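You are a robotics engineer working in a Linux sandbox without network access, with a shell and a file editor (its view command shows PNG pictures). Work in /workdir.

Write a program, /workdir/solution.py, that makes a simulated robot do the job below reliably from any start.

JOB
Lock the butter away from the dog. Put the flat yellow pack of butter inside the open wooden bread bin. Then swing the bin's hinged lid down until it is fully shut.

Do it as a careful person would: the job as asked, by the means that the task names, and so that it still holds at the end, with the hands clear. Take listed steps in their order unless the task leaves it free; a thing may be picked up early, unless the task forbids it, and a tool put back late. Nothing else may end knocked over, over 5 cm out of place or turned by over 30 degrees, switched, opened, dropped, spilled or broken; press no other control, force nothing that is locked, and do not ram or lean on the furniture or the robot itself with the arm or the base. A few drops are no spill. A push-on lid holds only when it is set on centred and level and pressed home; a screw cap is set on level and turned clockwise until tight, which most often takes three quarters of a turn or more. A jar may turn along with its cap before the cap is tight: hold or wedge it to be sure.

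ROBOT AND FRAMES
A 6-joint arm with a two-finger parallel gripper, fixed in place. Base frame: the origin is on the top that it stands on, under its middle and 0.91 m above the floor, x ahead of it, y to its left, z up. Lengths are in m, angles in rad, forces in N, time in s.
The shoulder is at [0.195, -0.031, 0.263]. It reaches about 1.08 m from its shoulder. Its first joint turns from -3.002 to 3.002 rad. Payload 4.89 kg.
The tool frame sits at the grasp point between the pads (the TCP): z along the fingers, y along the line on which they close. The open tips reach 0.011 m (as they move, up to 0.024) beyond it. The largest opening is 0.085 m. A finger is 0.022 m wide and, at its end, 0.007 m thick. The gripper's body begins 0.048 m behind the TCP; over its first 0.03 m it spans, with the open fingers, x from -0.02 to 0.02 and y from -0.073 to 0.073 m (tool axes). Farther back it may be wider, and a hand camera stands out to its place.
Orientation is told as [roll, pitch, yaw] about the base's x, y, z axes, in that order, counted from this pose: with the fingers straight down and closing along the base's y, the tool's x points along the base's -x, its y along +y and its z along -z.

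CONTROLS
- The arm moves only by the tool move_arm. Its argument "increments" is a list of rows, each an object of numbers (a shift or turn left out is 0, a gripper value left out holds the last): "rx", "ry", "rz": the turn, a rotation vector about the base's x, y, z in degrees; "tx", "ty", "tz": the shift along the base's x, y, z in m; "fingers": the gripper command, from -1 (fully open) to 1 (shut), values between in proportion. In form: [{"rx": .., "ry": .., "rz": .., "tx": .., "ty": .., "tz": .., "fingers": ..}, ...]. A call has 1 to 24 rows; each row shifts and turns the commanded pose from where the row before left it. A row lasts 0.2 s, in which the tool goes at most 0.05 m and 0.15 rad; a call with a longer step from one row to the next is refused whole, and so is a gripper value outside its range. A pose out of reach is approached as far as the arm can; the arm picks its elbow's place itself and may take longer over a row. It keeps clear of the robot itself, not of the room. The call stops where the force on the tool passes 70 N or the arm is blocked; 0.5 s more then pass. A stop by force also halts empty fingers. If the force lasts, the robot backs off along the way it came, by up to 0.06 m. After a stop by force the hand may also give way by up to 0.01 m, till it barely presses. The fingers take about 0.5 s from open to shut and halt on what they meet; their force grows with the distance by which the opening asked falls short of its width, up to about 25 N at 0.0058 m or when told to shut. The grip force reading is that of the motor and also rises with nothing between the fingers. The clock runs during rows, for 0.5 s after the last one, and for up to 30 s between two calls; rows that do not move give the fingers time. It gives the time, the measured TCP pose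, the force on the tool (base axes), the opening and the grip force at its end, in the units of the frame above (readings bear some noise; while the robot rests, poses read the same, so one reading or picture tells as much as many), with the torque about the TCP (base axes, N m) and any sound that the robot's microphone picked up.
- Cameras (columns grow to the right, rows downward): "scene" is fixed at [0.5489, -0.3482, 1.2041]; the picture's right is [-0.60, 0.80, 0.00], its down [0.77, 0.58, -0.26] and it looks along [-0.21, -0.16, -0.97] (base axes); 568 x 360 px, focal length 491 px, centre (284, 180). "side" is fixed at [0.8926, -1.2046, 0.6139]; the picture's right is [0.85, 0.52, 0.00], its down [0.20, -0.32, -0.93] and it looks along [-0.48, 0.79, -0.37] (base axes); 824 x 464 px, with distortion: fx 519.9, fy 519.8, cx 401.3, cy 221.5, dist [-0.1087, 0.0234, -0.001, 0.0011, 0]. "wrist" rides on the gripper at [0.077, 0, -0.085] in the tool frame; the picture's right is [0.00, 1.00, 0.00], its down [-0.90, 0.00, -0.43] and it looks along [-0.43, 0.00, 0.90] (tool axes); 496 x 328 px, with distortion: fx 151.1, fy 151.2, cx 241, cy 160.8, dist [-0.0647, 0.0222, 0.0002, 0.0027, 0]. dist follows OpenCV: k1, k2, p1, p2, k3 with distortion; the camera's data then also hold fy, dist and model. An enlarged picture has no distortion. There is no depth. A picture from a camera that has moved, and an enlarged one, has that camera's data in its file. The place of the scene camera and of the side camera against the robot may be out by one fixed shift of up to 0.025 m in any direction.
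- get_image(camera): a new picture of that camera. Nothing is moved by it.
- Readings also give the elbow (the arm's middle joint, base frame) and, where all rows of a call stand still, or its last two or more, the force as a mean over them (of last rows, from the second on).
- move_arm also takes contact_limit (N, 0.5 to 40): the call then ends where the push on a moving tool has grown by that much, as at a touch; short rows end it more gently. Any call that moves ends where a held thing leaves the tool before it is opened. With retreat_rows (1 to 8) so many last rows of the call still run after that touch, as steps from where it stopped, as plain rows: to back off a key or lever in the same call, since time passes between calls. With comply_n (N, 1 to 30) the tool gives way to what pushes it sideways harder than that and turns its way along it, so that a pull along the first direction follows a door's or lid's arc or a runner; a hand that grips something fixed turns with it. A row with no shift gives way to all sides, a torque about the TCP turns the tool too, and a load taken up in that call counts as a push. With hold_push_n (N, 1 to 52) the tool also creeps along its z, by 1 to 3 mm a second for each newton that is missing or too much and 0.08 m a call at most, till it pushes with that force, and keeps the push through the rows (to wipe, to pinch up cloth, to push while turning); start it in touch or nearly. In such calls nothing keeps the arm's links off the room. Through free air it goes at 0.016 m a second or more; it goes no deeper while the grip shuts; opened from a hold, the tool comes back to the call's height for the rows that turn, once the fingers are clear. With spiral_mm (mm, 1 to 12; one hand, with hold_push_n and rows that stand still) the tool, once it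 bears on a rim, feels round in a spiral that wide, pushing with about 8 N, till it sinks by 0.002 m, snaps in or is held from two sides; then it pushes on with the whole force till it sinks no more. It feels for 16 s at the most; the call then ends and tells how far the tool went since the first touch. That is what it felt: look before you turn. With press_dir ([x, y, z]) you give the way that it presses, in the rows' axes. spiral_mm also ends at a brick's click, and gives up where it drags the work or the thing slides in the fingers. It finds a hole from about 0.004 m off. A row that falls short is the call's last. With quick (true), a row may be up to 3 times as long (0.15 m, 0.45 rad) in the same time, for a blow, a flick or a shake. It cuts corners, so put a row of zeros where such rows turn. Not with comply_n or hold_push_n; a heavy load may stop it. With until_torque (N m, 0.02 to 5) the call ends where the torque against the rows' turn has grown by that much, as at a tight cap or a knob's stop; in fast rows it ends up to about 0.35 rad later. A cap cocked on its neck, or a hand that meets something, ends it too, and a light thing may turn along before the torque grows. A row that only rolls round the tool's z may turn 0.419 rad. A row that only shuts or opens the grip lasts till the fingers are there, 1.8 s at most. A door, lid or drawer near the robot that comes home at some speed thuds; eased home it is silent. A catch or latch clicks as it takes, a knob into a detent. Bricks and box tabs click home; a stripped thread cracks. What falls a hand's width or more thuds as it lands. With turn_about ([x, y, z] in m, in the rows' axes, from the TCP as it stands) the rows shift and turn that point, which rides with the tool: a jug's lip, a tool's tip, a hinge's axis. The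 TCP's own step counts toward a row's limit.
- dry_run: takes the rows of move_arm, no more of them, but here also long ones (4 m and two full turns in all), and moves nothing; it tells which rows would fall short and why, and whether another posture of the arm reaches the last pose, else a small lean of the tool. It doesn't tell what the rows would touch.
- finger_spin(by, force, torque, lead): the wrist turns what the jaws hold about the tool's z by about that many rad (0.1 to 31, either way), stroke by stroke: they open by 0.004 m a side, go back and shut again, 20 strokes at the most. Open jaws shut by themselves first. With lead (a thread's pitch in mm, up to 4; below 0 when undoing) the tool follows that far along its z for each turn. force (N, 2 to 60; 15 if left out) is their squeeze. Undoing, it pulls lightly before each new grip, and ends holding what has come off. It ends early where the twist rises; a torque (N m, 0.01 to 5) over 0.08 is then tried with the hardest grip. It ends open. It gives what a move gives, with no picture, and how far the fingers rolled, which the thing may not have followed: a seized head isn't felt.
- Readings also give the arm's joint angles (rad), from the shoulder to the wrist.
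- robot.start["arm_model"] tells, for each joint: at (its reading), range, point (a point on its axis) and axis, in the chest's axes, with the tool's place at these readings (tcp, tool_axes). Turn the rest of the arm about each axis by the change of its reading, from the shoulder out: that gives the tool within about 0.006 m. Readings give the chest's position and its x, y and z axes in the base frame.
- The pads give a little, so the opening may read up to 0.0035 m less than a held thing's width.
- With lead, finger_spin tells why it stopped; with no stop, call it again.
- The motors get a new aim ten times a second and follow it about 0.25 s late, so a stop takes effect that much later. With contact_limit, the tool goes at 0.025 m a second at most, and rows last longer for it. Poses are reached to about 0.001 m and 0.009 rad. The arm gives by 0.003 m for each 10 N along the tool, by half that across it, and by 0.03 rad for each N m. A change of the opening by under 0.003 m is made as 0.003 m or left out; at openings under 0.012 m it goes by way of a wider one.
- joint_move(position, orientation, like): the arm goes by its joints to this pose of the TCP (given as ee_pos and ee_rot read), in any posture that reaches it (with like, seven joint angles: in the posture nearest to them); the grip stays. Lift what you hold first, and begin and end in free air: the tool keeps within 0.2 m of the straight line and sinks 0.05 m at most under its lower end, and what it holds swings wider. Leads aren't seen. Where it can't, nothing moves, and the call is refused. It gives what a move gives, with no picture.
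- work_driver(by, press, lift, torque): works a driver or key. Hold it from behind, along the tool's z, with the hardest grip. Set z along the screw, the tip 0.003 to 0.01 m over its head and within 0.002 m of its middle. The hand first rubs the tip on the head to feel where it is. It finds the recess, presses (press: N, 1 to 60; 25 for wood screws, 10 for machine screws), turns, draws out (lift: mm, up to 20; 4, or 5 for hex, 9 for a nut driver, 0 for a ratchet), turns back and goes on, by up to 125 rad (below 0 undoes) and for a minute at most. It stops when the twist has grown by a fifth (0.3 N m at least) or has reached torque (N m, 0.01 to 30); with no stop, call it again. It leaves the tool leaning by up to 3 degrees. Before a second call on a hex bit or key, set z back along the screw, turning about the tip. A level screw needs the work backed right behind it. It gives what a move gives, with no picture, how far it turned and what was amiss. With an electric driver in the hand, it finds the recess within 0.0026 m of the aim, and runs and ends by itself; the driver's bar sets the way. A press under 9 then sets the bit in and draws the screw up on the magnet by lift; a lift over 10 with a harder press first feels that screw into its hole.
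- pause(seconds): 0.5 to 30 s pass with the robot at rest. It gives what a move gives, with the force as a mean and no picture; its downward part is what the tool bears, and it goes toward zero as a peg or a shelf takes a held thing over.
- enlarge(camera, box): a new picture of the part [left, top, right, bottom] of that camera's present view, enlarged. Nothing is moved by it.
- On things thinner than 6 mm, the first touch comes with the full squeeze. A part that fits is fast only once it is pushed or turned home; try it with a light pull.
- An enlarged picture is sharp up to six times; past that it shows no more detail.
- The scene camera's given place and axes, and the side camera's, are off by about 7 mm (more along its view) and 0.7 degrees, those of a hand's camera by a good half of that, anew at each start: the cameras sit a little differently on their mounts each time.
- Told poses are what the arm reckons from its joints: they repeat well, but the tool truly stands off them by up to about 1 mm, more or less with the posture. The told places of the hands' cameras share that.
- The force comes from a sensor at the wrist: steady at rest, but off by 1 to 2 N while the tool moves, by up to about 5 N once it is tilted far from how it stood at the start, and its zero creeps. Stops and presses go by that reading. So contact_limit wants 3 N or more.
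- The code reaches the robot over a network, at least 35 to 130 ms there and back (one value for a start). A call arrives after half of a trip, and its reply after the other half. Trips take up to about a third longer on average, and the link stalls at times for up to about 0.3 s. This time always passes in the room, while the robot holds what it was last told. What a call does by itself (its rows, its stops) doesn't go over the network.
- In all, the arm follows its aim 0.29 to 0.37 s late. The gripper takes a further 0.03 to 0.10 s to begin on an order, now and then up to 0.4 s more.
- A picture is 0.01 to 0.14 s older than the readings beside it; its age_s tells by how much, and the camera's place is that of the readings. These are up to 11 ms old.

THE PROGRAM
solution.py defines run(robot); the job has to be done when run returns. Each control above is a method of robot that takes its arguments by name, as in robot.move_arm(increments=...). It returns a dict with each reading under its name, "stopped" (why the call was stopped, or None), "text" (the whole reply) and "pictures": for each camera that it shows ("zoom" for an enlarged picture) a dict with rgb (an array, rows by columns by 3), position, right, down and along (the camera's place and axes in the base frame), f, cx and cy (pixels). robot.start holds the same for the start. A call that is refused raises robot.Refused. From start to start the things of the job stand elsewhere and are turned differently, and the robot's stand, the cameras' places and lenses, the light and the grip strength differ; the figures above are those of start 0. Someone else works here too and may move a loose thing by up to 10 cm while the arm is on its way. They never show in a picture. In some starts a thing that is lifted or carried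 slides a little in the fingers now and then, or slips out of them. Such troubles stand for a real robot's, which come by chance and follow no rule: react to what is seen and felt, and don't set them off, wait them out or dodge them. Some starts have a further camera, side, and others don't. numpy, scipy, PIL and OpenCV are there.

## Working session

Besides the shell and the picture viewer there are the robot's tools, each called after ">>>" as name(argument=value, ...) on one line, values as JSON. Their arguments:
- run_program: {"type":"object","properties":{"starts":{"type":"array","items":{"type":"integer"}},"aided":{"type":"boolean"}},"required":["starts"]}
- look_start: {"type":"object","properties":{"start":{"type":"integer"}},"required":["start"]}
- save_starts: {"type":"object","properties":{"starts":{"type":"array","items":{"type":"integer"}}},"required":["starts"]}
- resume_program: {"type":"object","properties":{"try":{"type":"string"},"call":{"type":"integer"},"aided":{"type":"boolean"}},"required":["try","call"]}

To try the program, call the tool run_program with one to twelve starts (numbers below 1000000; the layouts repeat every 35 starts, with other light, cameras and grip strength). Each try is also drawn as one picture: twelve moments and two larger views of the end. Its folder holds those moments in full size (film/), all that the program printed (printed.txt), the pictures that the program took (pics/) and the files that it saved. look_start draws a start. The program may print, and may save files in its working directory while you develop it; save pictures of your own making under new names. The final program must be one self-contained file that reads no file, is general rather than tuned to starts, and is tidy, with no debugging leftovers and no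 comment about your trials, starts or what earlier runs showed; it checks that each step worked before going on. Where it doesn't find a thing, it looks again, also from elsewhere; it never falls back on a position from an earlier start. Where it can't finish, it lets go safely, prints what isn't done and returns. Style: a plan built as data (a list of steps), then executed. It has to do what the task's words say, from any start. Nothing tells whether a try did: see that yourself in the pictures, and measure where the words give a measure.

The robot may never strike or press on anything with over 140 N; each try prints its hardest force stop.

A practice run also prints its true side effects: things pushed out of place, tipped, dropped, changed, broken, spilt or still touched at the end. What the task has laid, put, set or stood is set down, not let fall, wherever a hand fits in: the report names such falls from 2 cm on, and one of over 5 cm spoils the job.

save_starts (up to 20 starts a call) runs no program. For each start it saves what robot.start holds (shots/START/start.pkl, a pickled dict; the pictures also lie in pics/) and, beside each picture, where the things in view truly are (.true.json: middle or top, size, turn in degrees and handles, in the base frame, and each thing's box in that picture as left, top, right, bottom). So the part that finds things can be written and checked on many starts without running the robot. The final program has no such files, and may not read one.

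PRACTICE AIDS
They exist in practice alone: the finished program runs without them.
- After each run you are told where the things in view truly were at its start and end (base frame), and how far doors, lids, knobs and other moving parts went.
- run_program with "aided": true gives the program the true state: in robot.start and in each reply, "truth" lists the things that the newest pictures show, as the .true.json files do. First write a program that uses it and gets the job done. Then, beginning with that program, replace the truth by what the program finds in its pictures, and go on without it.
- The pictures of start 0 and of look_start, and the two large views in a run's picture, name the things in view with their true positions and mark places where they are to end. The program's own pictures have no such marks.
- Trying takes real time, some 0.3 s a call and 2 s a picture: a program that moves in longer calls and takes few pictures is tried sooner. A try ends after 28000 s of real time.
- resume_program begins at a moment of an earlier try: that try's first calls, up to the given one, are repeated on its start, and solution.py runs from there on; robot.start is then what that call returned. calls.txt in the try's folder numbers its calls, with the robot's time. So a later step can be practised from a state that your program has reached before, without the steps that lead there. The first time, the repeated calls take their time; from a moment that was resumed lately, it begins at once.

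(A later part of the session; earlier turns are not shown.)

>>> run_program(starts=[34,20,31,21,13,29,28,16,33,19], aided=true)

```text
start 34: the program ran to its end; ended at 135 s after 79 calls; force stops 1, the hardest at 70 N; side effects: none; picture: runs/016_start34/film.png
truly, at the start (base frame, m): salted butter box middle [0.281, 0.153, 0.023], turned -53.0 degrees; bread bin inside top [0.643, 0.629, 0.012], turned 45.0 degrees; bread bin lid middle [0.584, 0.689, 0.253], turned to 80.0 degrees (shut 0.0, open 88.0)
truly, at the end (base frame, m): salted butter box middle [0.634, 0.615, 0.047], turned -135.0 degrees; bread bin inside top [0.643, 0.629, 0.012], turned 45.0 degrees; bread bin lid middle [0.645, 0.628, 0.138], turned to -0.0 degrees (shut 0.0, open 88.0); spray trigger middle [0.311, 0.65, 0.213], turned to -0.0 degrees (shut 0.0, open 22.0); bread bin middle [0.643, 0.629, 0.065], turned 45.0 degrees; slice of bread middle [0.591, 0.576, 0.019]; lavender stalk middle [0.233, 0.732, 0.314], turned 44.0 degrees; kitchen spray bottle middle [0.334, 0.674, 0.134], turned 45.0 degrees; succulent tray middle [0.324, 0.798, 0.239], turned 45.0 degrees; red ribbon bow middle [0.22, 0.678, 0.235], turned 45.0 degrees
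truly, parts that move: bread bin lid turns from 0 (shut) to 88 (open) degrees: 80 at the start, -0 to 80 on the way, -0 at the end; spray trigger turns from 0 (shut) to 22 (open) degrees: -0 at the start, -0 to -0 on the way, -0 at the end; extractor wall switch turns from -9 (shut) to 9 (open) degrees: -9 at the start, -9 to -9 on the way, -9 at the end; soap plunger slides from 0 (shut) to 14 (open) mm: -0 at the start, -0 to -0 on the way, -0 at the end
Could not line up over the pack: there is no room to grip the pack where it now lies.
Done: the butter is in the bread bin and the lid is shut.

start 20: the program ran to its end; ended at 120 s after 74 calls; force stops 0; side effects: none; picture: runs/016_start20/film.png
truly, at the start (base frame, m): salted butter box middle [0.388, -0.028, 0.023], turned -173.0 degrees; bread bin inside top [0.95, 0.04, 0.012], turned 0.0 degrees; bread bin lid middle [0.95, 0.125, 0.253], turned to 80.0 degrees (shut 0.0, open 88.0)
truly, at the end (base frame, m): bread bin lid middle [0.95, 0.038, 0.138], turned to -0.0 degrees (shut 0.0, open 88.0); spray trigger middle [0.73, 0.29, 0.213], turned to -0.0 degrees (shut 0.0, open 22.0); bread bin middle [0.95, 0.04, 0.065], turned 0.0 degrees; slice of bread middle [0.875, 0.039, 0.018]; lavender stalk middle [0.732, 0.403, 0.314], turned -1.0 degrees; kitchen spray bottle middle [0.763, 0.29, 0.134], turned 0.0 degrees; succulent tray middle [0.843, 0.385, 0.239], turned 0.0 degrees; red ribbon bow middle [0.685, 0.374, 0.235], turned 0.0 degrees
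truly, parts that move: bread bin lid turns from 0 (shut) to 88 (open) degrees: 80 at the start, -0 to 80 on the way, -0 at the end; spray trigger turns from 0 (shut) to 22 (open) degrees: -0 at the start, -0 to -0 on the way, -0 at the end; extractor wall switch turns from -9 (shut) to 9 (open) degrees: -9 at the start, -9 to -9 on the way, -9 at the end; soap plunger slides from 0 (shut) to 14 (open) mm: -0 at the start, -0 to -0 on the way, -0 at the end; window top drawer slides from 0 (shut) to 420 (open) mm: 0 at the start, 0 to 0 on the way, 0 at the end; window second drawer slides from 0 (shut) to 420 (open) mm: 0 at the start, 0 to 0 on the way, 0 at the end
Could not line up over the pack: there is no room to grip the pack where it now lies.
Done: the butter is in the bread bin and the lid is shut.

start 31: the program ran to its end; ended at 85 s after 45 calls; force stops 0; side effects: none; picture: runs/016_start31/film.png
truly, at the start (base frame, m): salted butter box middle [0.393, 0.089, 0.023], turned -118.0 degrees; bread bin inside top [0.95, 0.04, 0.012], turned 0.0 degrees; bread bin lid middle [0.95, 0.125, 0.253], turned to 80.0 degrees (shut 0.0, open 88.0)
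truly, at the end (base frame, m): salted butter box middle [0.93, 0.035, 0.047], turned -179.0 degrees; bread bin inside top [0.95, 0.04, 0.012], turned 0.0 degrees; bread bin lid middle [0.95, 0.038, 0.138], turned to -0.0 degrees (shut 0.0, open 88.0); spray trigger middle [0.73, 0.29, 0.213], turned to -0.0 degrees (shut 0.0, open 22.0); bread bin middle [0.95, 0.04, 0.065], turned 0.0 degrees; slice of bread middle [0.875, 0.039, 0.018]; lavender stalk middle [0.732, 0.403, 0.314], turned -1.0 degrees; kitchen spray bottle middle [0.763, 0.29, 0.134], turned 0.0 degrees; succulent tray middle [0.843, 0.385, 0.239], turned 0.0 degrees; red ribbon bow middle [0.685, 0.374, 0.235], turned 0.0 degrees
truly, parts that move: bread bin lid turns from 0 (shut) to 88 (open) degrees: 80 at the start, -0 to 80 on the way, -0 at the end; spray trigger turns from 0 (shut) to 22 (open) degrees: -0 at the start, -0 to -0 on the way, -0 at the end; extractor wall switch turns from -9 (shut) to 9 (open) degrees: -9 at the start, -9 to -9 on the way, -9 at the end; soap plunger slides from 0 (shut) to 14 (open) mm: -0 at the start, -0 to -0 on the way, -0 at the end; window top drawer slides from 0 (shut) to 420 (open) mm: 0 at the start, 0 to 0 on the way, 0 at the end; window second drawer slides from 0 (shut) to 420 (open) mm: 0 at the start, 0 to 0 on the way, 0 at the end
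Done: the butter is in the bread bin and the lid is shut.

start 21: the program ran to its end; ended at 80 s after 48 calls; force stops 0; side effects: none; picture: runs/016_start21/film.png
truly, at the start (base frame, m): salted butter box middle [0.603, 0.028, 0.023], turned 152.0 degrees; bread bin inside top [0.85, 0.14, 0.012], turned 0.0 degrees; bread bin lid middle [0.85, 0.225, 0.253], turned to 80.0 degrees (shut 0.0, open 88.0)
truly, at the end (base frame, m): salted butter box middle [0.832, 0.137, 0.047], turned -180.0 degrees; bread bin inside top [0.85, 0.14, 0.012], turned 0.0 degrees; bread bin lid middle [0.85, 0.138, 0.138], turned to -0.0 degrees (shut 0.0, open 88.0); spray trigger middle [0.63, 0.39, 0.213], turned to -0.0 degrees (shut 0.0, open 22.0); bread bin middle [0.85, 0.14, 0.065], turned 0.0 degrees; slice of bread middle [0.775, 0.139, 0.018]; lavender stalk middle [0.632, 0.503, 0.314], turned -1.0 degrees; kitchen spray bottle middle [0.663, 0.39, 0.134], turned 0.0 degrees; succulent tray middle [0.743, 0.485, 0.239], turned 0.0 degrees; red ribbon bow middle [0.585, 0.474, 0.235], turned 0.0 degrees
truly, parts that move: bread bin lid turns from 0 (shut) to 88 (open) degrees: 80 at the start, -0 to 80 on the way, -0 at the end; spray trigger turns from 0 (shut) to 22 (open) degrees: -0 at the start, -0 to -0 on the way, -0 at the end; soap plunger slides from 0 (shut) to 14 (open) mm: -0 at the start, -0 to -0 on the way, -0 at the end
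Done: the butter is in the bread bin and the lid is shut.

start 13: the program ran to its end; ended at 79 s after 43 calls; force stops 0; side effects: none; picture: runs/016_start13/film.png
truly, at the start (base frame, m): salted butter box middle [0.31, -0.639, 0.023], turned -60.0 degrees; bread bin inside top [0.63, -0.643, 0.012], turned -45.0 degrees; bread bin lid middle [0.689, -0.583, 0.253], turned to 80.0 degrees (shut 0.0, open 88.0)
truly, at the end (base frame, m): salted butter box middle [0.615, -0.635, 0.047], turned -45.0 degrees; bread bin lid middle [0.628, -0.644, 0.138], turned to -0.0 degrees (shut 0.0, open 88.0); spray trigger middle [0.65, -0.311, 0.213], turned to -0.0 degrees (shut 0.0, open 22.0); bread bin middle [0.63, -0.643, 0.065], turned -45.0 degrees; slice of bread middle [0.576, -0.591, 0.019]; lavender stalk middle [0.732, -0.233, 0.314], turned -46.0 degrees; kitchen spray bottle middle [0.674, -0.334, 0.134], turned -45.0 degrees; succulent tray middle [0.798, -0.324, 0.239], turned -45.0 degrees; red ribbon bow middle [0.678, -0.22, 0.235], turned -45.0 degrees
truly, parts that move: bread bin lid turns from 0 (shut) to 88 (open) degrees: 80 at the start, -0 to 80 on the way, -0 at the end; spray trigger turns from 0 (shut) to 22 (open) degrees: -0 at the start, -0 to -0 on the way, -0 at the end; window top drawer slides from 0 (shut) to 420 (open) mm: 0 at the start, 0 to 0 on the way, 0 at the end; soap plunger slides from 0 (shut) to 14 (open) mm: -0 at the start, -0 to -0 on the way, -0 at the end; window second drawer slides from 0 (shut) to 420 (open) mm: 0 at the start, 0 to 0 on the way, 0 at the end
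Done: the butter is in the bread bin and the lid is shut.

start 29: the program ran to its end; ended at 84 s after 42 calls; force stops 0; side effects: none; picture: runs/016_start29/film.png
truly, at the start (base frame, m): salted butter box middle [0.327, -0.238, 0.023], turned -117.0 degrees; bread bin inside top [0.665, -0.679, 0.012], turned -45.0 degrees; bread bin lid middle [0.724, -0.619, 0.253], turned to 80.0 degrees (shut 0.0, open 88.0)
truly, at the end (base frame, m): salted butter box middle [0.651, -0.674, 0.047], turned -45.0 degrees; bread bin lid middle [0.663, -0.68, 0.138], turned to -0.0 degrees (shut 0.0, open 88.0); spray trigger middle [0.686, -0.346, 0.213], turned to -0.0 degrees (shut 0.0, open 22.0); bread bin middle [0.665, -0.679, 0.065], turned -45.0 degrees; slice of bread middle [0.611, -0.627, 0.019]; lavender stalk middle [0.768, -0.268, 0.314], turned -46.0 degrees; kitchen spray bottle middle [0.709, -0.37, 0.134], turned -45.0 degrees; succulent tray middle [0.833, -0.359, 0.239], turned -45.0 degrees; red ribbon bow middle [0.713, -0.255, 0.235], turned -45.0 degrees
truly, parts that move: bread bin lid turns from 0 (shut) to 88 (open) degrees: 80 at the start, -0 to 80 on the way, -0 at the end; spray trigger turns from 0 (shut) to 22 (open) degrees: -0 at the start, -0 to -0 on the way, -0 at the end; extractor wall switch turns from -9 (shut) to 9 (open) degrees: -9 at the start, -9 to -9 on the way, -9 at the end; back door socket right switch turns from -9 (shut) to 9 (open) degrees: -9 at the start, -9 to -9 on the way, -9 at the end; soap plunger slides from 0 (shut) to 14 (open) mm: -0 at the start, -0 to -0 on the way, -0 at the end; window second drawer slides from 0 (shut) to 420 (open) mm: 0 at the start, 0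 to 0 on the way, 0 at the end
Done: the butter is in the bread bin and the lid is shut.

start 28: the program ran to its end; ended at 80 s after 48 calls; force stops 0; side effects: none; picture: runs/016_start28/film.png
truly, at the start (base frame, m): salted butter box middle [0.443, -0.377, 0.023], turned 162.0 degrees; bread bin inside top [0.594, -0.608, 0.012], turned -45.0 degrees; bread bin lid middle [0.654, -0.548, 0.253], turned to 80.0 degrees (shut 0.0, open 88.0); lavender stalk middle [0.697, -0.197, 0.314], turned -46.0 degrees; spray trigger middle [0.615, -0.275, 0.213], turned to -0.0 degrees (shut 0.0, open 22.0); red ribbon bow middle [0.643, -0.184, 0.235], turned -45.0 degrees; short lavender stalk middle [0.718, -0.159, 0.297], turned -45.0 degrees; black paint brush middle [0.731, -0.166, 0.301], turned -48.0 degrees; white brush pot middle [0.714, -0.176, 0.263], turned -45.0 degrees; succulent tray middle [0.762, -0.288, 0.239], turned -45.0 degrees
truly, at the end (base frame, m): salted butter box middle [0.582, -0.598, 0.047], turned 136.0 degrees; bread bin lid middle [0.593, -0.609, 0.138], turned to -0.0 degrees (shut 0.0, open 88.0); spray trigger middle [0.615, -0.275, 0.213], turned to -0.0 degrees (shut 0.0, open 22.0); bread bin middle [0.594, -0.608, 0.065], turned -45.0 degrees; slice of bread middle [0.541, -0.556, 0.019]; lavender stalk middle [0.697, -0.197, 0.314], turned -46.0 degrees; kitchen spray bottle middle [0.639, -0.299, 0.134], turned -45.0 degrees; succulent tray middle [0.762, -0.288, 0.239], turned -45.0 degrees; red ribbon bow middle [0.643, -0.184, 0.235], turned -45.0 degrees
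truly, parts that move: bread bin lid turns from 0 (shut) to 88 (open) degrees: 80 at the start, -0 to 80 on the way, -0 at the end; spray trigger turns from 0 (shut) to 22 (open) degrees: -0 at the start, -0 to -0 on the way, -0 at the end; soap plunger slides from 0 (shut) to 14 (open) mm: -0 at the start, -0 to -0 on the way, -0 at the end; window top drawer slides from 0 (shut) to 420 (open) mm: 0 at the start, 0 to 0 on the way, 0 at the end
Done: the butter is in the bread bin and the lid is shut.

start 16: the program ran to its end; ended at 83 s after 42 calls; force stops 0; side effects: none; picture: runs/016_start16/film.png
truly, at the start (base frame, m): salted butter box middle [0.318, -0.243, 0.023], turned 69.0 degrees; bread bin inside top [0.63, -0.643, 0.012], turned -45.0 degrees; bread bin lid middle [0.689, -0.583, 0.253], turned to 80.0 degrees (shut 0.0, open 88.0); lavender stalk middle [0.732, -0.233, 0.314], turned -46.0 degrees; short lavender stalk middle [0.753, -0.194, 0.297], turned -45.0 degrees; red ribbon bow middle [0.678, -0.22, 0.235], turned -45.0 degrees; black paint brush middle [0.766, -0.201, 0.301], turned -48.0 degrees; white brush pot middle [0.75, -0.212, 0.263], turned -45.0 degrees; extractor wall switch middle [0.39, 0.078, 0.174], turned to -9.0 degrees (shut -9.0, open 9.0); white ginger jar middle [0.842, -0.236, 0.293], turned -45.0 degrees
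truly, at the end (base frame, m): salted butter box middle [0.615, -0.64, 0.047], turned 135.0 degrees; bread bin inside top [0.63, -0.643, 0.012], turned -45.0 degrees; bread bin lid middle [0.628, -0.644, 0.138], turned to -0.0 degrees (shut 0.0, open 88.0); spray trigger middle [0.65, -0.311, 0.213], turned to -0.0 degrees (shut 0.0, open 22.0); bread bin middle [0.63, -0.643, 0.065], turned -45.0 degrees; slice of bread middle [0.576, -0.591, 0.019]; lavender stalk middle [0.732, -0.233, 0.314], turned -46.0 degrees; kitchen spray bottle middle [0.674, -0.334, 0.134], turned -45.0 degrees; succulent tray middle [0.798, -0.324, 0.239], turned -45.0 degrees; red ribbon bow middle [0.678, -0.22, 0.235], turned -45.0 degrees
truly, parts that move: bread bin lid turns from 0 (shut) to 88 (open) degrees: 80 at the start, -0 to 80 on the way, -0 at the end; extractor wall switch turns from -9 (shut) to 9 (open) degrees: -9 at the start, -9 to -9 on the way, -9 at the end; spray trigger turns from 0 (shut) to 22 (open) degrees: -0 at the start, -0 to -0 on the way, -0 at the end; soap plunger slides from 0 (shut) to 14 (open) mm: -0 at the start, -0 to -0 on the way, -0 at the end
Done: the butter is in the bread bin and the lid is shut.

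start 33: the program ran to its end; ended at 77 s after 42 calls; force stops 0; side effects: none; picture: runs/016_start33/film.png
truly, at the start (base frame, m): salted butter box middle [0.432, -0.488, 0.023], turned 150.0 degrees; bread bin inside top [0.63, -0.643, 0.012], turned -45.0 degrees; bread bin lid middle [0.689, -0.583, 0.253], turned to 80.0 degrees (shut 0.0, open 88.0)
truly, at the end (base frame, m): salted butter box middle [0.619, -0.627, 0.047], turned 135.0 degrees; bread bin inside top [0.63, -0.643, 0.012], turned -45.0 degrees; bread bin lid middle [0.628, -0.644, 0.138], turned to -0.0 degrees (shut 0.0, open 88.0); spray trigger middle [0.65, -0.311, 0.213], turned to -0.0 degrees (shut 0.0, open 22.0); bread bin middle [0.63, -0.643, 0.065], turned -45.0 degrees; lavender stalk middle [0.732, -0.233, 0.314], turned -46.0 degrees; slice of bread middle [0.576, -0.591, 0.019]; kitchen spray bottle middle [0.674, -0.334, 0.134], turned -45.0 degrees; succulent tray middle [0.798, -0.324, 0.239], turned -45.0 degrees; red ribbon bow middle [0.678, -0.22, 0.235], turned -45.0 degrees
truly, parts that move: bread bin lid turns from 0 (shut) to 88 (open) degrees: 80 at the start, -0 to 80 on the way, -0 at the end; spray trigger turns from 0 (shut) to 22 (open) degrees: -0 at the start, -0 to -0 on the way, -0 at the end; soap plunger slides from 0 (shut) to 14 (open) mm: -0 at the start, -0 to -0 on the way, -0 at the end
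Done: the butter is in the bread bin and the lid is shut.

start 19: the program ran to its end; ended at 81 s after 42 calls; force stops 0; side effects: none; picture: runs/016_start19/film.png
truly, at the start (base frame, m): salted butter box middle [0.369, -0.561, 0.023], turned 133.0 degrees; bread bin inside top [0.665, -0.679, 0.012], turned -45.0 degrees; bread bin lid middle [0.725, -0.619, 0.253], turned to 80.0 degrees (shut 0.0, open 88.0); extractor wall switch middle [0.425, 0.042, 0.174], turned to -9.0 degrees (shut -9.0, open 9.0); lavender stalk middle [0.768, -0.268, 0.314], turned -46.0 degrees; red ribbon bow middle [0.714, -0.255, 0.235], turned -45.0 degrees; short lavender stalk middle [0.788, -0.23, 0.297], turned -45.0 degrees; back door socket right switch middle [0.301, 0.167, 0.199], turned to -9.0 degrees (shut -9.0, open 9.0); black paint brush middle [0.802, -0.236, 0.301], turned -48.0 degrees; back door socket left switch middle [0.288, 0.179, 0.199], turned to -9.0 degrees (shut -9.0, open 9.0); white brush pot middle [0.785, -0.247, 0.263], turned -45.0 degrees; spray trigger middle [0.686, -0.346, 0.213], turned to -0.0 degrees (shut 0.0, open 22.0)
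truly, at the end (base frame, m): salted butter box middle [0.647, -0.669, 0.047], turned 136.0 degrees; bread bin lid middle [0.664, -0.68, 0.138], turned to -0.0 degrees (shut 0.0, open 88.0); spray trigger middle [0.686, -0.346, 0.213], turned to -0.0 degrees (shut 0.0, open 22.0); bread bin middle [0.665, -0.679, 0.065], turned -45.0 degrees; slice of bread middle [0.611, -0.626, 0.018]; lavender stalk middle [0.768, -0.268, 0.314], turned -46.0 degrees; kitchen spray bottle middle [0.709, -0.37, 0.134], turned -45.0 degrees; succulent tray middle [0.833, -0.359, 0.239], turned -45.0 degrees; red ribbon bow middle [0.714, -0.255, 0.235], turned -45.0 degrees
truly, parts that move: bread bin lid turns from 0 (shut) to 88 (open) degrees: 80 at the start, -0 to 80 on the way, -0 at the end; extractor wall switch turns from -9 (shut) to 9 (open) degrees: -9 at the start, -9 to -9 on the way, -9 at the end; back door socket right switch turns from -9 (shut) to 9 (open) degrees: -9 at the start, -9 to -9 on the way, -9 at the end; back door socket left switch turns from -9 (shut) to 9 (open) degrees: -9 at the start, -9 to -9 on the way, -9 at the end; spray trigger turns from 0 (shut) to 22 (open) degrees: -0 at the start, -0 to -0 on the way, -0 at the end; window top drawer slides from 0 (shut) to 420 (open) mm: 0 at the start, 0 to 0 on the way, 0 at the end; left cupboard right door turns from 0 (shut) to 100 (open) degrees: 0 at the start, 0 to 0 on the way, 0 at the end; soap plunger slides from 0 (shut) to 14 (open) mm: -0 at the start, -0 to -0 on the way, -0 at the end
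Done: the butter is in the bread bin and the lid is shut.
```

```bash
cd /workdir; python dev/summ.py 016 | cut -c1-700
```

```text
13 t 79 elbow -0.11 end (-0.016,-0.005,0.047) tilt 0 lid -0.0 touch [0.1696] |  | Done
16 t 83 elbow 0.02 end (-0.013,-0.008,0.047) tilt 0 lid -0.0 touch [0.1694] |  | Done
19 t 81 elbow -0.16 end (-0.020,-0.006,0.047) tilt 1 lid -0.0 touch [0.1694] |  | Done
20 t 119 elbow 0.16 end (-0.019,-0.008,0.047) tilt 1 lid -0.0 touch [0.1699] | 9:line_up moved (-0.562,-0.068,0.023)->(-0.607,-0.040,0.023); 26 drag-touch [0.0, -0.5, 1.6]; 28:make_room moved (-0.607,-0.040,0.022)->(-0.358,-0.040,0.022) | line up over the pack: there is no room to grip the pack where it now  / Done
21 t 80 elbow -0.01 end (-0.018,-0.003,0.047) tilt 1 lid -0.0 touch [0.171] | 9:line_up moved (-0.247,-0.112,0.023)->(-0.288,-0.068,0.023); 12:line_up moved (-0.288,-0.068,0.023)->(-0.310,-0.046,0.023) | Done
28 t 80 elbow -0.04 end (-0.016,-0.001,0.047) tilt 1 lid -0.0 touch [0.1698] | 9:line_up moved (-0.270,0.057,0.023)->(-0.329,0.052,0.023); 12:line_up moved (-0.329,0.052,0.023)->(-0.348,0.049,0.023) | Done
29 t 84 elbow 0.02 end (-0.013,-0.006,0.047) tilt 0 lid -0.0 touch [0.1698] |  | Done
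31 t 85 elbow 0.03 end (-0.020,-0.005,0.047) tilt 0 lid -0.0 touch [0.1698] |  | Done
33 t 77 elbow -0.11 end (-0.019,0.004,0.047) tilt 0 lid -0.0 touch [0.1693] |  | Done
34 t 135 elbow 0.15 end (-0.016,-0.004,0.047) tilt 0 lid -0.0 touch [0.1697] | 13 drag-touch [-0.0, -0.5, 2.4]; 15 drag-touch [0.0, -0.5, 2.4]; 34 drag-touch [0.0, -0.5, 2.3]; 36:make_room moved (-0.591,-0.081,0.022)->(-0.355,-0.081,0.022) | line up over the pack: there is no room to grip the pack where it now  / Done
```

```bash
cd /workdir; ls runs | tail -20; cat dev/p3_job.py
```

```text
013_start3
013_start34
013_start8
014_start34
015_start2
015_start20
015_start3
015_start34
015_start6
015_start8
016_start13
016_start16
016_start19
016_start20
016_start21
016_start28
016_start29
016_start31
016_start33
016_start34


# ------------------------------------------------------------------------------------- the job

LOOKOUT = 0.42          # height of the TCP for looking round; it clears the open lid
NEAREST = 0.50          # a hand that high and nearer to the first joint swings the elbow back
FARTHEST = 0.70         # and one much farther from it is out of reach
HOVER = 0.07            # height over the grasp for the last look at the pack
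GRIP_DEPTH = 0.020      # how far under the pack's top the TCP grips
MARGIN = 0.025          # gap that free moves keep from the bin
TIGHT_MARGIN = 0.010    # gap that guarded moves keep from it
BACK_STRIP = 0.20       # from this v on, the counter is left to the things along the wall
GATE = (-0.29, -0.035)  # u and v beside the bin, from where the hand reaches in
OFF_LID = 0.06          # roll that keeps the wrist off the overhanging lid
LID_RADIUS = 0.185      # how far from the hinge the fingertips push the lid


class Job:
    """What is known of the things, and the steps that PLAN is made of."""

    def __init__(self, robot):
        self.arm = Arm(robot)
        self.bin = self.pack = None
        self.gripped = None     # the pack as it was seen in the fingers before the lift
        self.slide = 0.0        # how far it has slid in them since
        self.way_out = []
        self.stowed = self.shut = False

    # Places and ways

    @property
    def side(self):
        """1 if the bin's u points away from the robot, else -1."""
        return 1 if self.bin.local(np.zeros(3))[0] < 0 else -1

    def at_bin(self, u, v, z, pitch=0.0, roll=0.0):
        """A pose in the bin's axes, with u counted away from the robot."""
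        yaw = self.bin.yaw + (0.0 if self.side > 0 else np.pi)
        return pose(self.bin.point(self.side * u, v, z), yaw, pitch, self.side * roll)

    def u_and_v(self, position):
        return self.bin.local(position[:3])[:2] * [self.side, 1]

    def carrying(self, u, v, underside, roll=0.0):
        """The pose that holds the pack with its underside at a given height."""
        return self.at_bin(u, v, underside + self.pack.size[2] - GRIP_DEPTH + self.slide, roll=roll)

    def at_lid(self, radius, above, angle):
        """The pose with the shut fingertips over a point of the lid, well aside of its knob."""
        place = on_lid(radius, above + TIP_RADIUS, angle)
        return by_tips(self.at_bin(-0.12, *place, pitch=-0.5, roll=-0.25))

    def has_room(self, *path):
        """Whether the hand stays off the bin and the back strip on this path, and reaches it."""
        strip = Box(self.bin.point(0, BACK_STRIP + 0.1, 0), self.bin.axes, np.array([1, 0.1, 0.3]))
        return (clearance(samples(path), [*self.bin.boxes(), strip]) > TIGHT_MARGIN
                and self.arm.reaches(*self.route(path[0]), *path[1:]))

    def route(self, goal):
        """Up, across and down to the goal, no higher than the bin requires."""
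        here, goal = self.arm.tool, self.arm.unwound(goal)
        balls = LOADED_HAND if self.gripped else HAND
        for level in np.arange(0.0, LOOKOUT + 0.01, 0.02):
            ends = [at_height(tool, max(tool[2], level)) for tool in (here, goal)]
            if clearance(ends + samples(ends), self.bin.boxes(), balls) > MARGIN:
                break
        return [*ends, goal]

    def travel(self, goal):
        self.arm.go(*self.route(goal), speed=0.15 if self.gripped else 0.2)

    def reach_in(self, goal, **options):
        self.way_out.append(self.arm.tool)
        self.arm.go(goal, **options)

    def back_out(self):
        way, self.way_out = self.way_out[::-1], []
        if way:
            self.arm.go(*way, speed=0.1)

    # Finding things

    def views_for_bin(self):
        """The fixed cameras, then all cameras with the hand out where the scene camera faces."""
        arm = self.arm
        for camera in arm.fixed_cameras:
            yield arm.view(camera)
        scene = arm.view("scene")
        aim = scene.on_level(scene.middle, 0.0)[:2] - arm.pivot
        for distance in (NEAREST + 0.05, FARTHEST):
            place = arm.pivot + distance * aim / np.linalg.norm(aim)
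            arm.go(pose([*place, LOOKOUT + 0.06], np.arctan2(aim[1], aim[0]), pitch=-0.2))
            yield arm.view("wrist", OPEN_HAND)
            for camera in arm.fixed_cameras:
                yield arm.view(camera)

    def find_bin(self):
        for view in self.views_for_bin():
            found = view.find_bin()
            if found:
                self.bin = found
                return
        raise Trouble("the bread bin is nowhere to be seen")

    def look_at_bin(self):
        self.travel(self.at_bin(-0.15, -0.05, LOOKOUT, pitch=-0.3))
        return self.arm.view("wrist", OPEN_HAND)

    def measure_bin(self):
        for _ in range(3):
            view = self.look_at_bin()
            found = view.find_bin(self.bin, 0.8) or view.find_bin(None, 0.8)
            if found is None:
                break
            before, self.bin = self.bin, found
            if np.hypot(found.x - before.x, found.y - before.y) < 0.06:
                return
        raise Trouble("the hand's camera does not show the bin where it was seen")

    def pack_in(self, view, least_match):
        """The pack on the counter or in the bin; yellow things along the wall do not count."""
        pack = view.find_pack(0.0, least_match)
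        if pack and self.bin.surrounds(pack.centre):
            return view.find_pack(BREAD_TOP, least_match)
        return pack if pack and self.u_and_v(pack.centre)[1] < BACK_STRIP else None

    def places_for_pack(self):
        """u and v of where the fixed cameras show the pack, then of all the free counter."""
        for camera in self.arm.fixed_cameras:
            pack = self.pack_in(self.arm.view(camera), 0.4)
            if pack:
                yield self.u_and_v(pack.centre)
        yield from ((-0.05, -0.05), (-0.3, -0.1), (-0.55, -0.05), (0.0, -0.22))

    def find_pack(self):
        for u, v in self.places_for_pack():
            distance = np.linalg.norm(self.at_bin(u, v, 0.0)[:2] - self.arm.pivot)
            stand_off = np.clip(distance, NEAREST, FARTHEST) - distance
            self.travel(self.at_bin(u + stand_off, v, LOOKOUT, np.arctan2(stand_off, LOOKOUT)))
            pack = self.pack_in(self.arm.view("wrist", OPEN_HAND), 0.6)
            if pack:
                self.pack, self.stowed = pack, self.bin.surrounds(pack.centre)
                return
        raise Trouble("the pack of butter is nowhere to be seen")

    # Moving the pack

    def best_grasp(self):
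        """An upright grasp across the lying pack, with the least turn; None if none has room."""
        pack = self.pack
        if pack.size == PACK_ON_END:
            return None
        position = [pack.x, pack.y, pack.size[2] - GRIP_DEPTH]
        grasps = [self.arm.unwound(pose(position, pack.yaw + flip)) for flip in (0.0, np.pi)]
        grasps.sort(key=lambda grasp: abs(grasp[5] - self.arm.tool[5]))
        return next((grasp for grasp in grasps
                     if self.has_room(raised(grasp, HOVER), raised(grasp, -0.005))), None)

    def best_drag(self):
        """Poses for the fingertips on the pack's top, and with the pack drawn along the counter."""
        u, v = self.u_and_v(self.pack.centre)
        goal = (-0.44 if u > -0.4 else -0.36), min(v, 0.0)
        for pitch, twist in itertools.product((-0.5, 0.5), np.radians([0, 90, -90, 45, -45])):
            ends = [self.at_bin(*place, PACK_FLAT[2] + TIP_RADIUS, pitch) + [0, 0, 0, 0, 0, twist]
                    for place in ((u, v), goal)]
            start, end = (by_tips(self.arm.unwound(tool)) for tool in ends)
            if abs(end[5] - start[5]) < 0.1 and self.has_room(raised(start, HOVER), start, end):
                return start, end
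        raise Trouble("the hand cannot get at the pack")

    def make_room(self):
        """Draw a pack that cannot be gripped into the open, with the shut fingertips on its top."""
        if self.best_grasp() is not None:
            return
        arm = self.arm
        start, end = self.best_drag()
        arm.set_opening(0.0)
        self.travel(raised(start, HOVER))
        if not arm.move(raised(start, -0.008), speed=0.015, contact_limit=4):
            raise Trouble("the pack is no longer under the hand")
        for goal in (arm.tool, at_height(end, arm.tool[2])):
            arm.move(goal, speed=0.06, hold_push_n=9, press_dir=[0, 0, -1])
        arm.go(at_height(arm.tool, end[2] + HOVER))
        arm.set_opening(FULLY_OPEN)
        self.find_pack()

    def line_up(self):
        """Hover over the pack till it is seen at the place that the hand was sent to."""
        for _ in range(6):
            self.travel(raised(self.grasp(), HOVER))
            found = self.pack_in(self.arm.view("wrist", OPEN_HAND), 0.5)
            if found is None or self.bin.surrounds(found.centre):
                raise Trouble("the pack is no longer under the hand")
            before, self.pack = self.pack, found
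            if np.linalg.norm(found.centre - before.centre) < 0.006:
                return
        raise Trouble("the pack does not keep still")

    def grasp(self):
        grasp = self.best_grasp()
        if grasp is None:
            raise Trouble("there is no room to grip the pack where it now lies")
        return grasp

    def grip(self):
        grasp = self.grasp()
        self.travel(raised(grasp, HOVER))
        self.arm.go(grasp, contact_limit=6)
        self.arm.set_opening(0.0)
        self.gripped, self.slide = self.see_held(), 0.0

    def fingers_full(self):
        return abs(self.arm.opening - self.pack.size[1]) < 0.007

    def see_held(self):
        """Feel and see that the pack sits squarely in the fingers."""
        if not self.fingers_full():
            raise Trouble("the fingers do not hold the pack")
        tool, size = self.arm.tool, self.pack.size
        guess = HeldPack(tool[:3], tool_axes(tool), size, below=size[2] / 2 - GRIP_DEPTH)
        seen = self.arm.view("wrist", PALM).find_held(guess)
        if seen is None or abs(seen.along) > 0.03:
            raise Trouble("the pack sits askew in the fingers")
        return seen

    def check_hold(self):
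        self.slide = min(abs(self.see_held().below - self.gripped.below), 0.03)
        if self.slide > 0.022:
            raise Trouble("the pack has slid too far out of the fingers")

    def lift(self):
        self.arm.go(raised(self.arm.tool, HOVER), speed=0.1)
        self.check_hold()

    def carry(self):
        self.travel(self.carrying(*GATE, BIN_RIM + 0.03))
        self.check_hold()

    def put_in(self):
        """In over the near end, in front of the lid's overhang, and down onto the bread."""
        if self.bin.lid < np.radians(68):
            raise Trouble("the lid is not open far enough")
        self.reach_in(self.carrying(-0.04, GATE[1], BIN_RIM + 0.03, OFF_LID), speed=0.15)
        self.check_hold()
        self.reach_in(self.carrying(-0.025, -0.025, BIN_RIM - 0.025, OFF_LID), contact_limit=6)
        self.reach_in(self.carrying(-0.012, -0.006, BREAD_TOP + 0.02, OFF_LID), contact_limit=6)
        self.set_down()

    def set_down(self):
        """Creep down till the pack's weight is borne, let go and draw the hand back."""
        arm = self.arm
        self.way_out.append(arm.tool)
        hanging = arm.steady_force()[2]
        for _ in range(5):
            touched = arm.move(raised(arm.tool, -0.0115), speed=0.0025, contact_limit=3)
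            if touched or arm.steady_force()[2] - hanging > 1.8:
                break
        else:
            raise Trouble("nothing bears the pack")
        arm.set_opening(self.pack.size[1] + 0.013)
        self.gripped = None
        self.back_out()
        arm.set_opening(FULLY_OPEN)

    def check_stowed(self):
        pack = self.pack_in(self.look_at_bin(), 0.6)
        self.stowed = pack is not None and self.bin.surrounds(pack.centre)
        if not self.stowed:
            raise Trouble("the pack is not seen lying in the bin")

    # Shutting the lid

    def swing_lid(self):
        """Push the lid down along its arc with the fingertips, and feel that it lies on the rim."""
        arm, angle = self.arm, self.bin.lid
        arm.set_opening(0.0)
        arm.go(self.at_lid(LID_RADIUS + 0.085, 0.03, max(angle, LID_OPEN)),
               self.at_lid(LID_RADIUS, 0.03, angle), speed=0.15)
        arm.go(*(self.at_lid(LID_RADIUS, 0.0, step) for step in np.linspace(angle, 0.06, 12)),
               contact_limit=15)
        home = self.at_lid(LID_RADIUS, 0.0, 0.0)
        touched = arm.move(raised(home, -0.008), speed=0.005, contact_limit=5)
        if not touched or abs(arm.tool[2] - home[2]) > 0.004:
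            raise Trouble("the lid does not rest on the rim")
        self.bin = replace(self.bin, lid=0.0)
        arm.go(raised(arm.tool, HOVER))
        arm.set_opening(FULLY_OPEN)

    def check_shut(self):
        self.measure_bin()
        self.shut = self.bin.lid < 0.15
        if not self.shut:
            raise Trouble("the lid still stands open")

    # After a trouble

    def free_hand(self):
        """Leave the bin, set a held pack down on the counter, rise and open the fingers."""
        arm = self.arm
        self.back_out()
        if self.gripped and self.fingers_full():
            spare = GATE[0] - 0.07, GATE[1]
            self.travel(self.carrying(*spare, BIN_RIM))
            arm.move(self.carrying(*spare, 0.02), contact_limit=6)
            self.set_down()
        self.gripped = None
        if arm.opening > 0.02:
            arm.set_opening(FULLY_OPEN)
        if arm.tool[2] < LOOKOUT - HOVER:
            arm.go(raised(arm.tool, HOVER))
        arm.set_opening(FULLY_OPEN)


@dataclass
class Step:
    name: str
    action: Callable[[Job], None]
    back_to: str            # the step from which the work is taken up after a trouble
    tries: int = 3
    fetching: bool = False  # left out once the pack lies in the bin


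PLAN = [
    Step("find the bin", Job.find_bin, "find the bin", tries=2),
    Step("measure the bin", Job.measure_bin, "find the bin"),
    Step("find the pack", Job.find_pack, "measure the bin"),
    Step("make room to grip the pack", Job.make_room, "measure the bin", 5, fetching=True),
    Step("line up over the pack", Job.line_up, "find the pack", 6, fetching=True),
    Step("grip the pack", Job.grip, "measure the bin", 6, fetching=True),
    Step("lift the pack", Job.lift, "find the pack", 15, fetching=True),
    Step("carry the pack to the bin", Job.carry, "measure the bin", 8, fetching=True),
    Step("lay the pack into the bin", Job.put_in, "measure the bin", 5, fetching=True),
    Step("see that the pack is in", Job.check_stowed, "measure the bin", fetching=True),
    Step("measure the lid", Job.measure_bin, "measure the lid"),
    Step("swing the lid down", Job.swing_lid, "measure the lid"),
    Step("see that the lid is shut", Job.check_shut, "measure the lid"),
]


def run(robot):
    job = Job(robot)
    names = [step.name for step in PLAN]
    failures = dict.fromkeys(names, 0)
    index = 0
    while index < len(PLAN):
        step = PLAN[index]
        try:
            if not (step.fetching and job.stowed):
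                step.action(job)
            index += 1
        except (Trouble, robot.Refused) as trouble:
            print(f"Could not {step.name}: {trouble}.")
            try:
                job.free_hand()
            except (Trouble, robot.Refused) as further:
                print(f"Could not free the hand: {further}.")
            failures[step.name] += 1
            if failures[step.name] >= step.tries:
                break
            index = names.index(step.back_to)
    if job.stowed and job.shut:
        print("Done: the butter is in the bread bin and the lid is shut.")
    elif job.stowed:
        print("Not done: the butter is in the bread bin, but the lid is not shut.")
    else:
        print("Not done: the butter is not in the bread bin, and the lid is not shut.")
```

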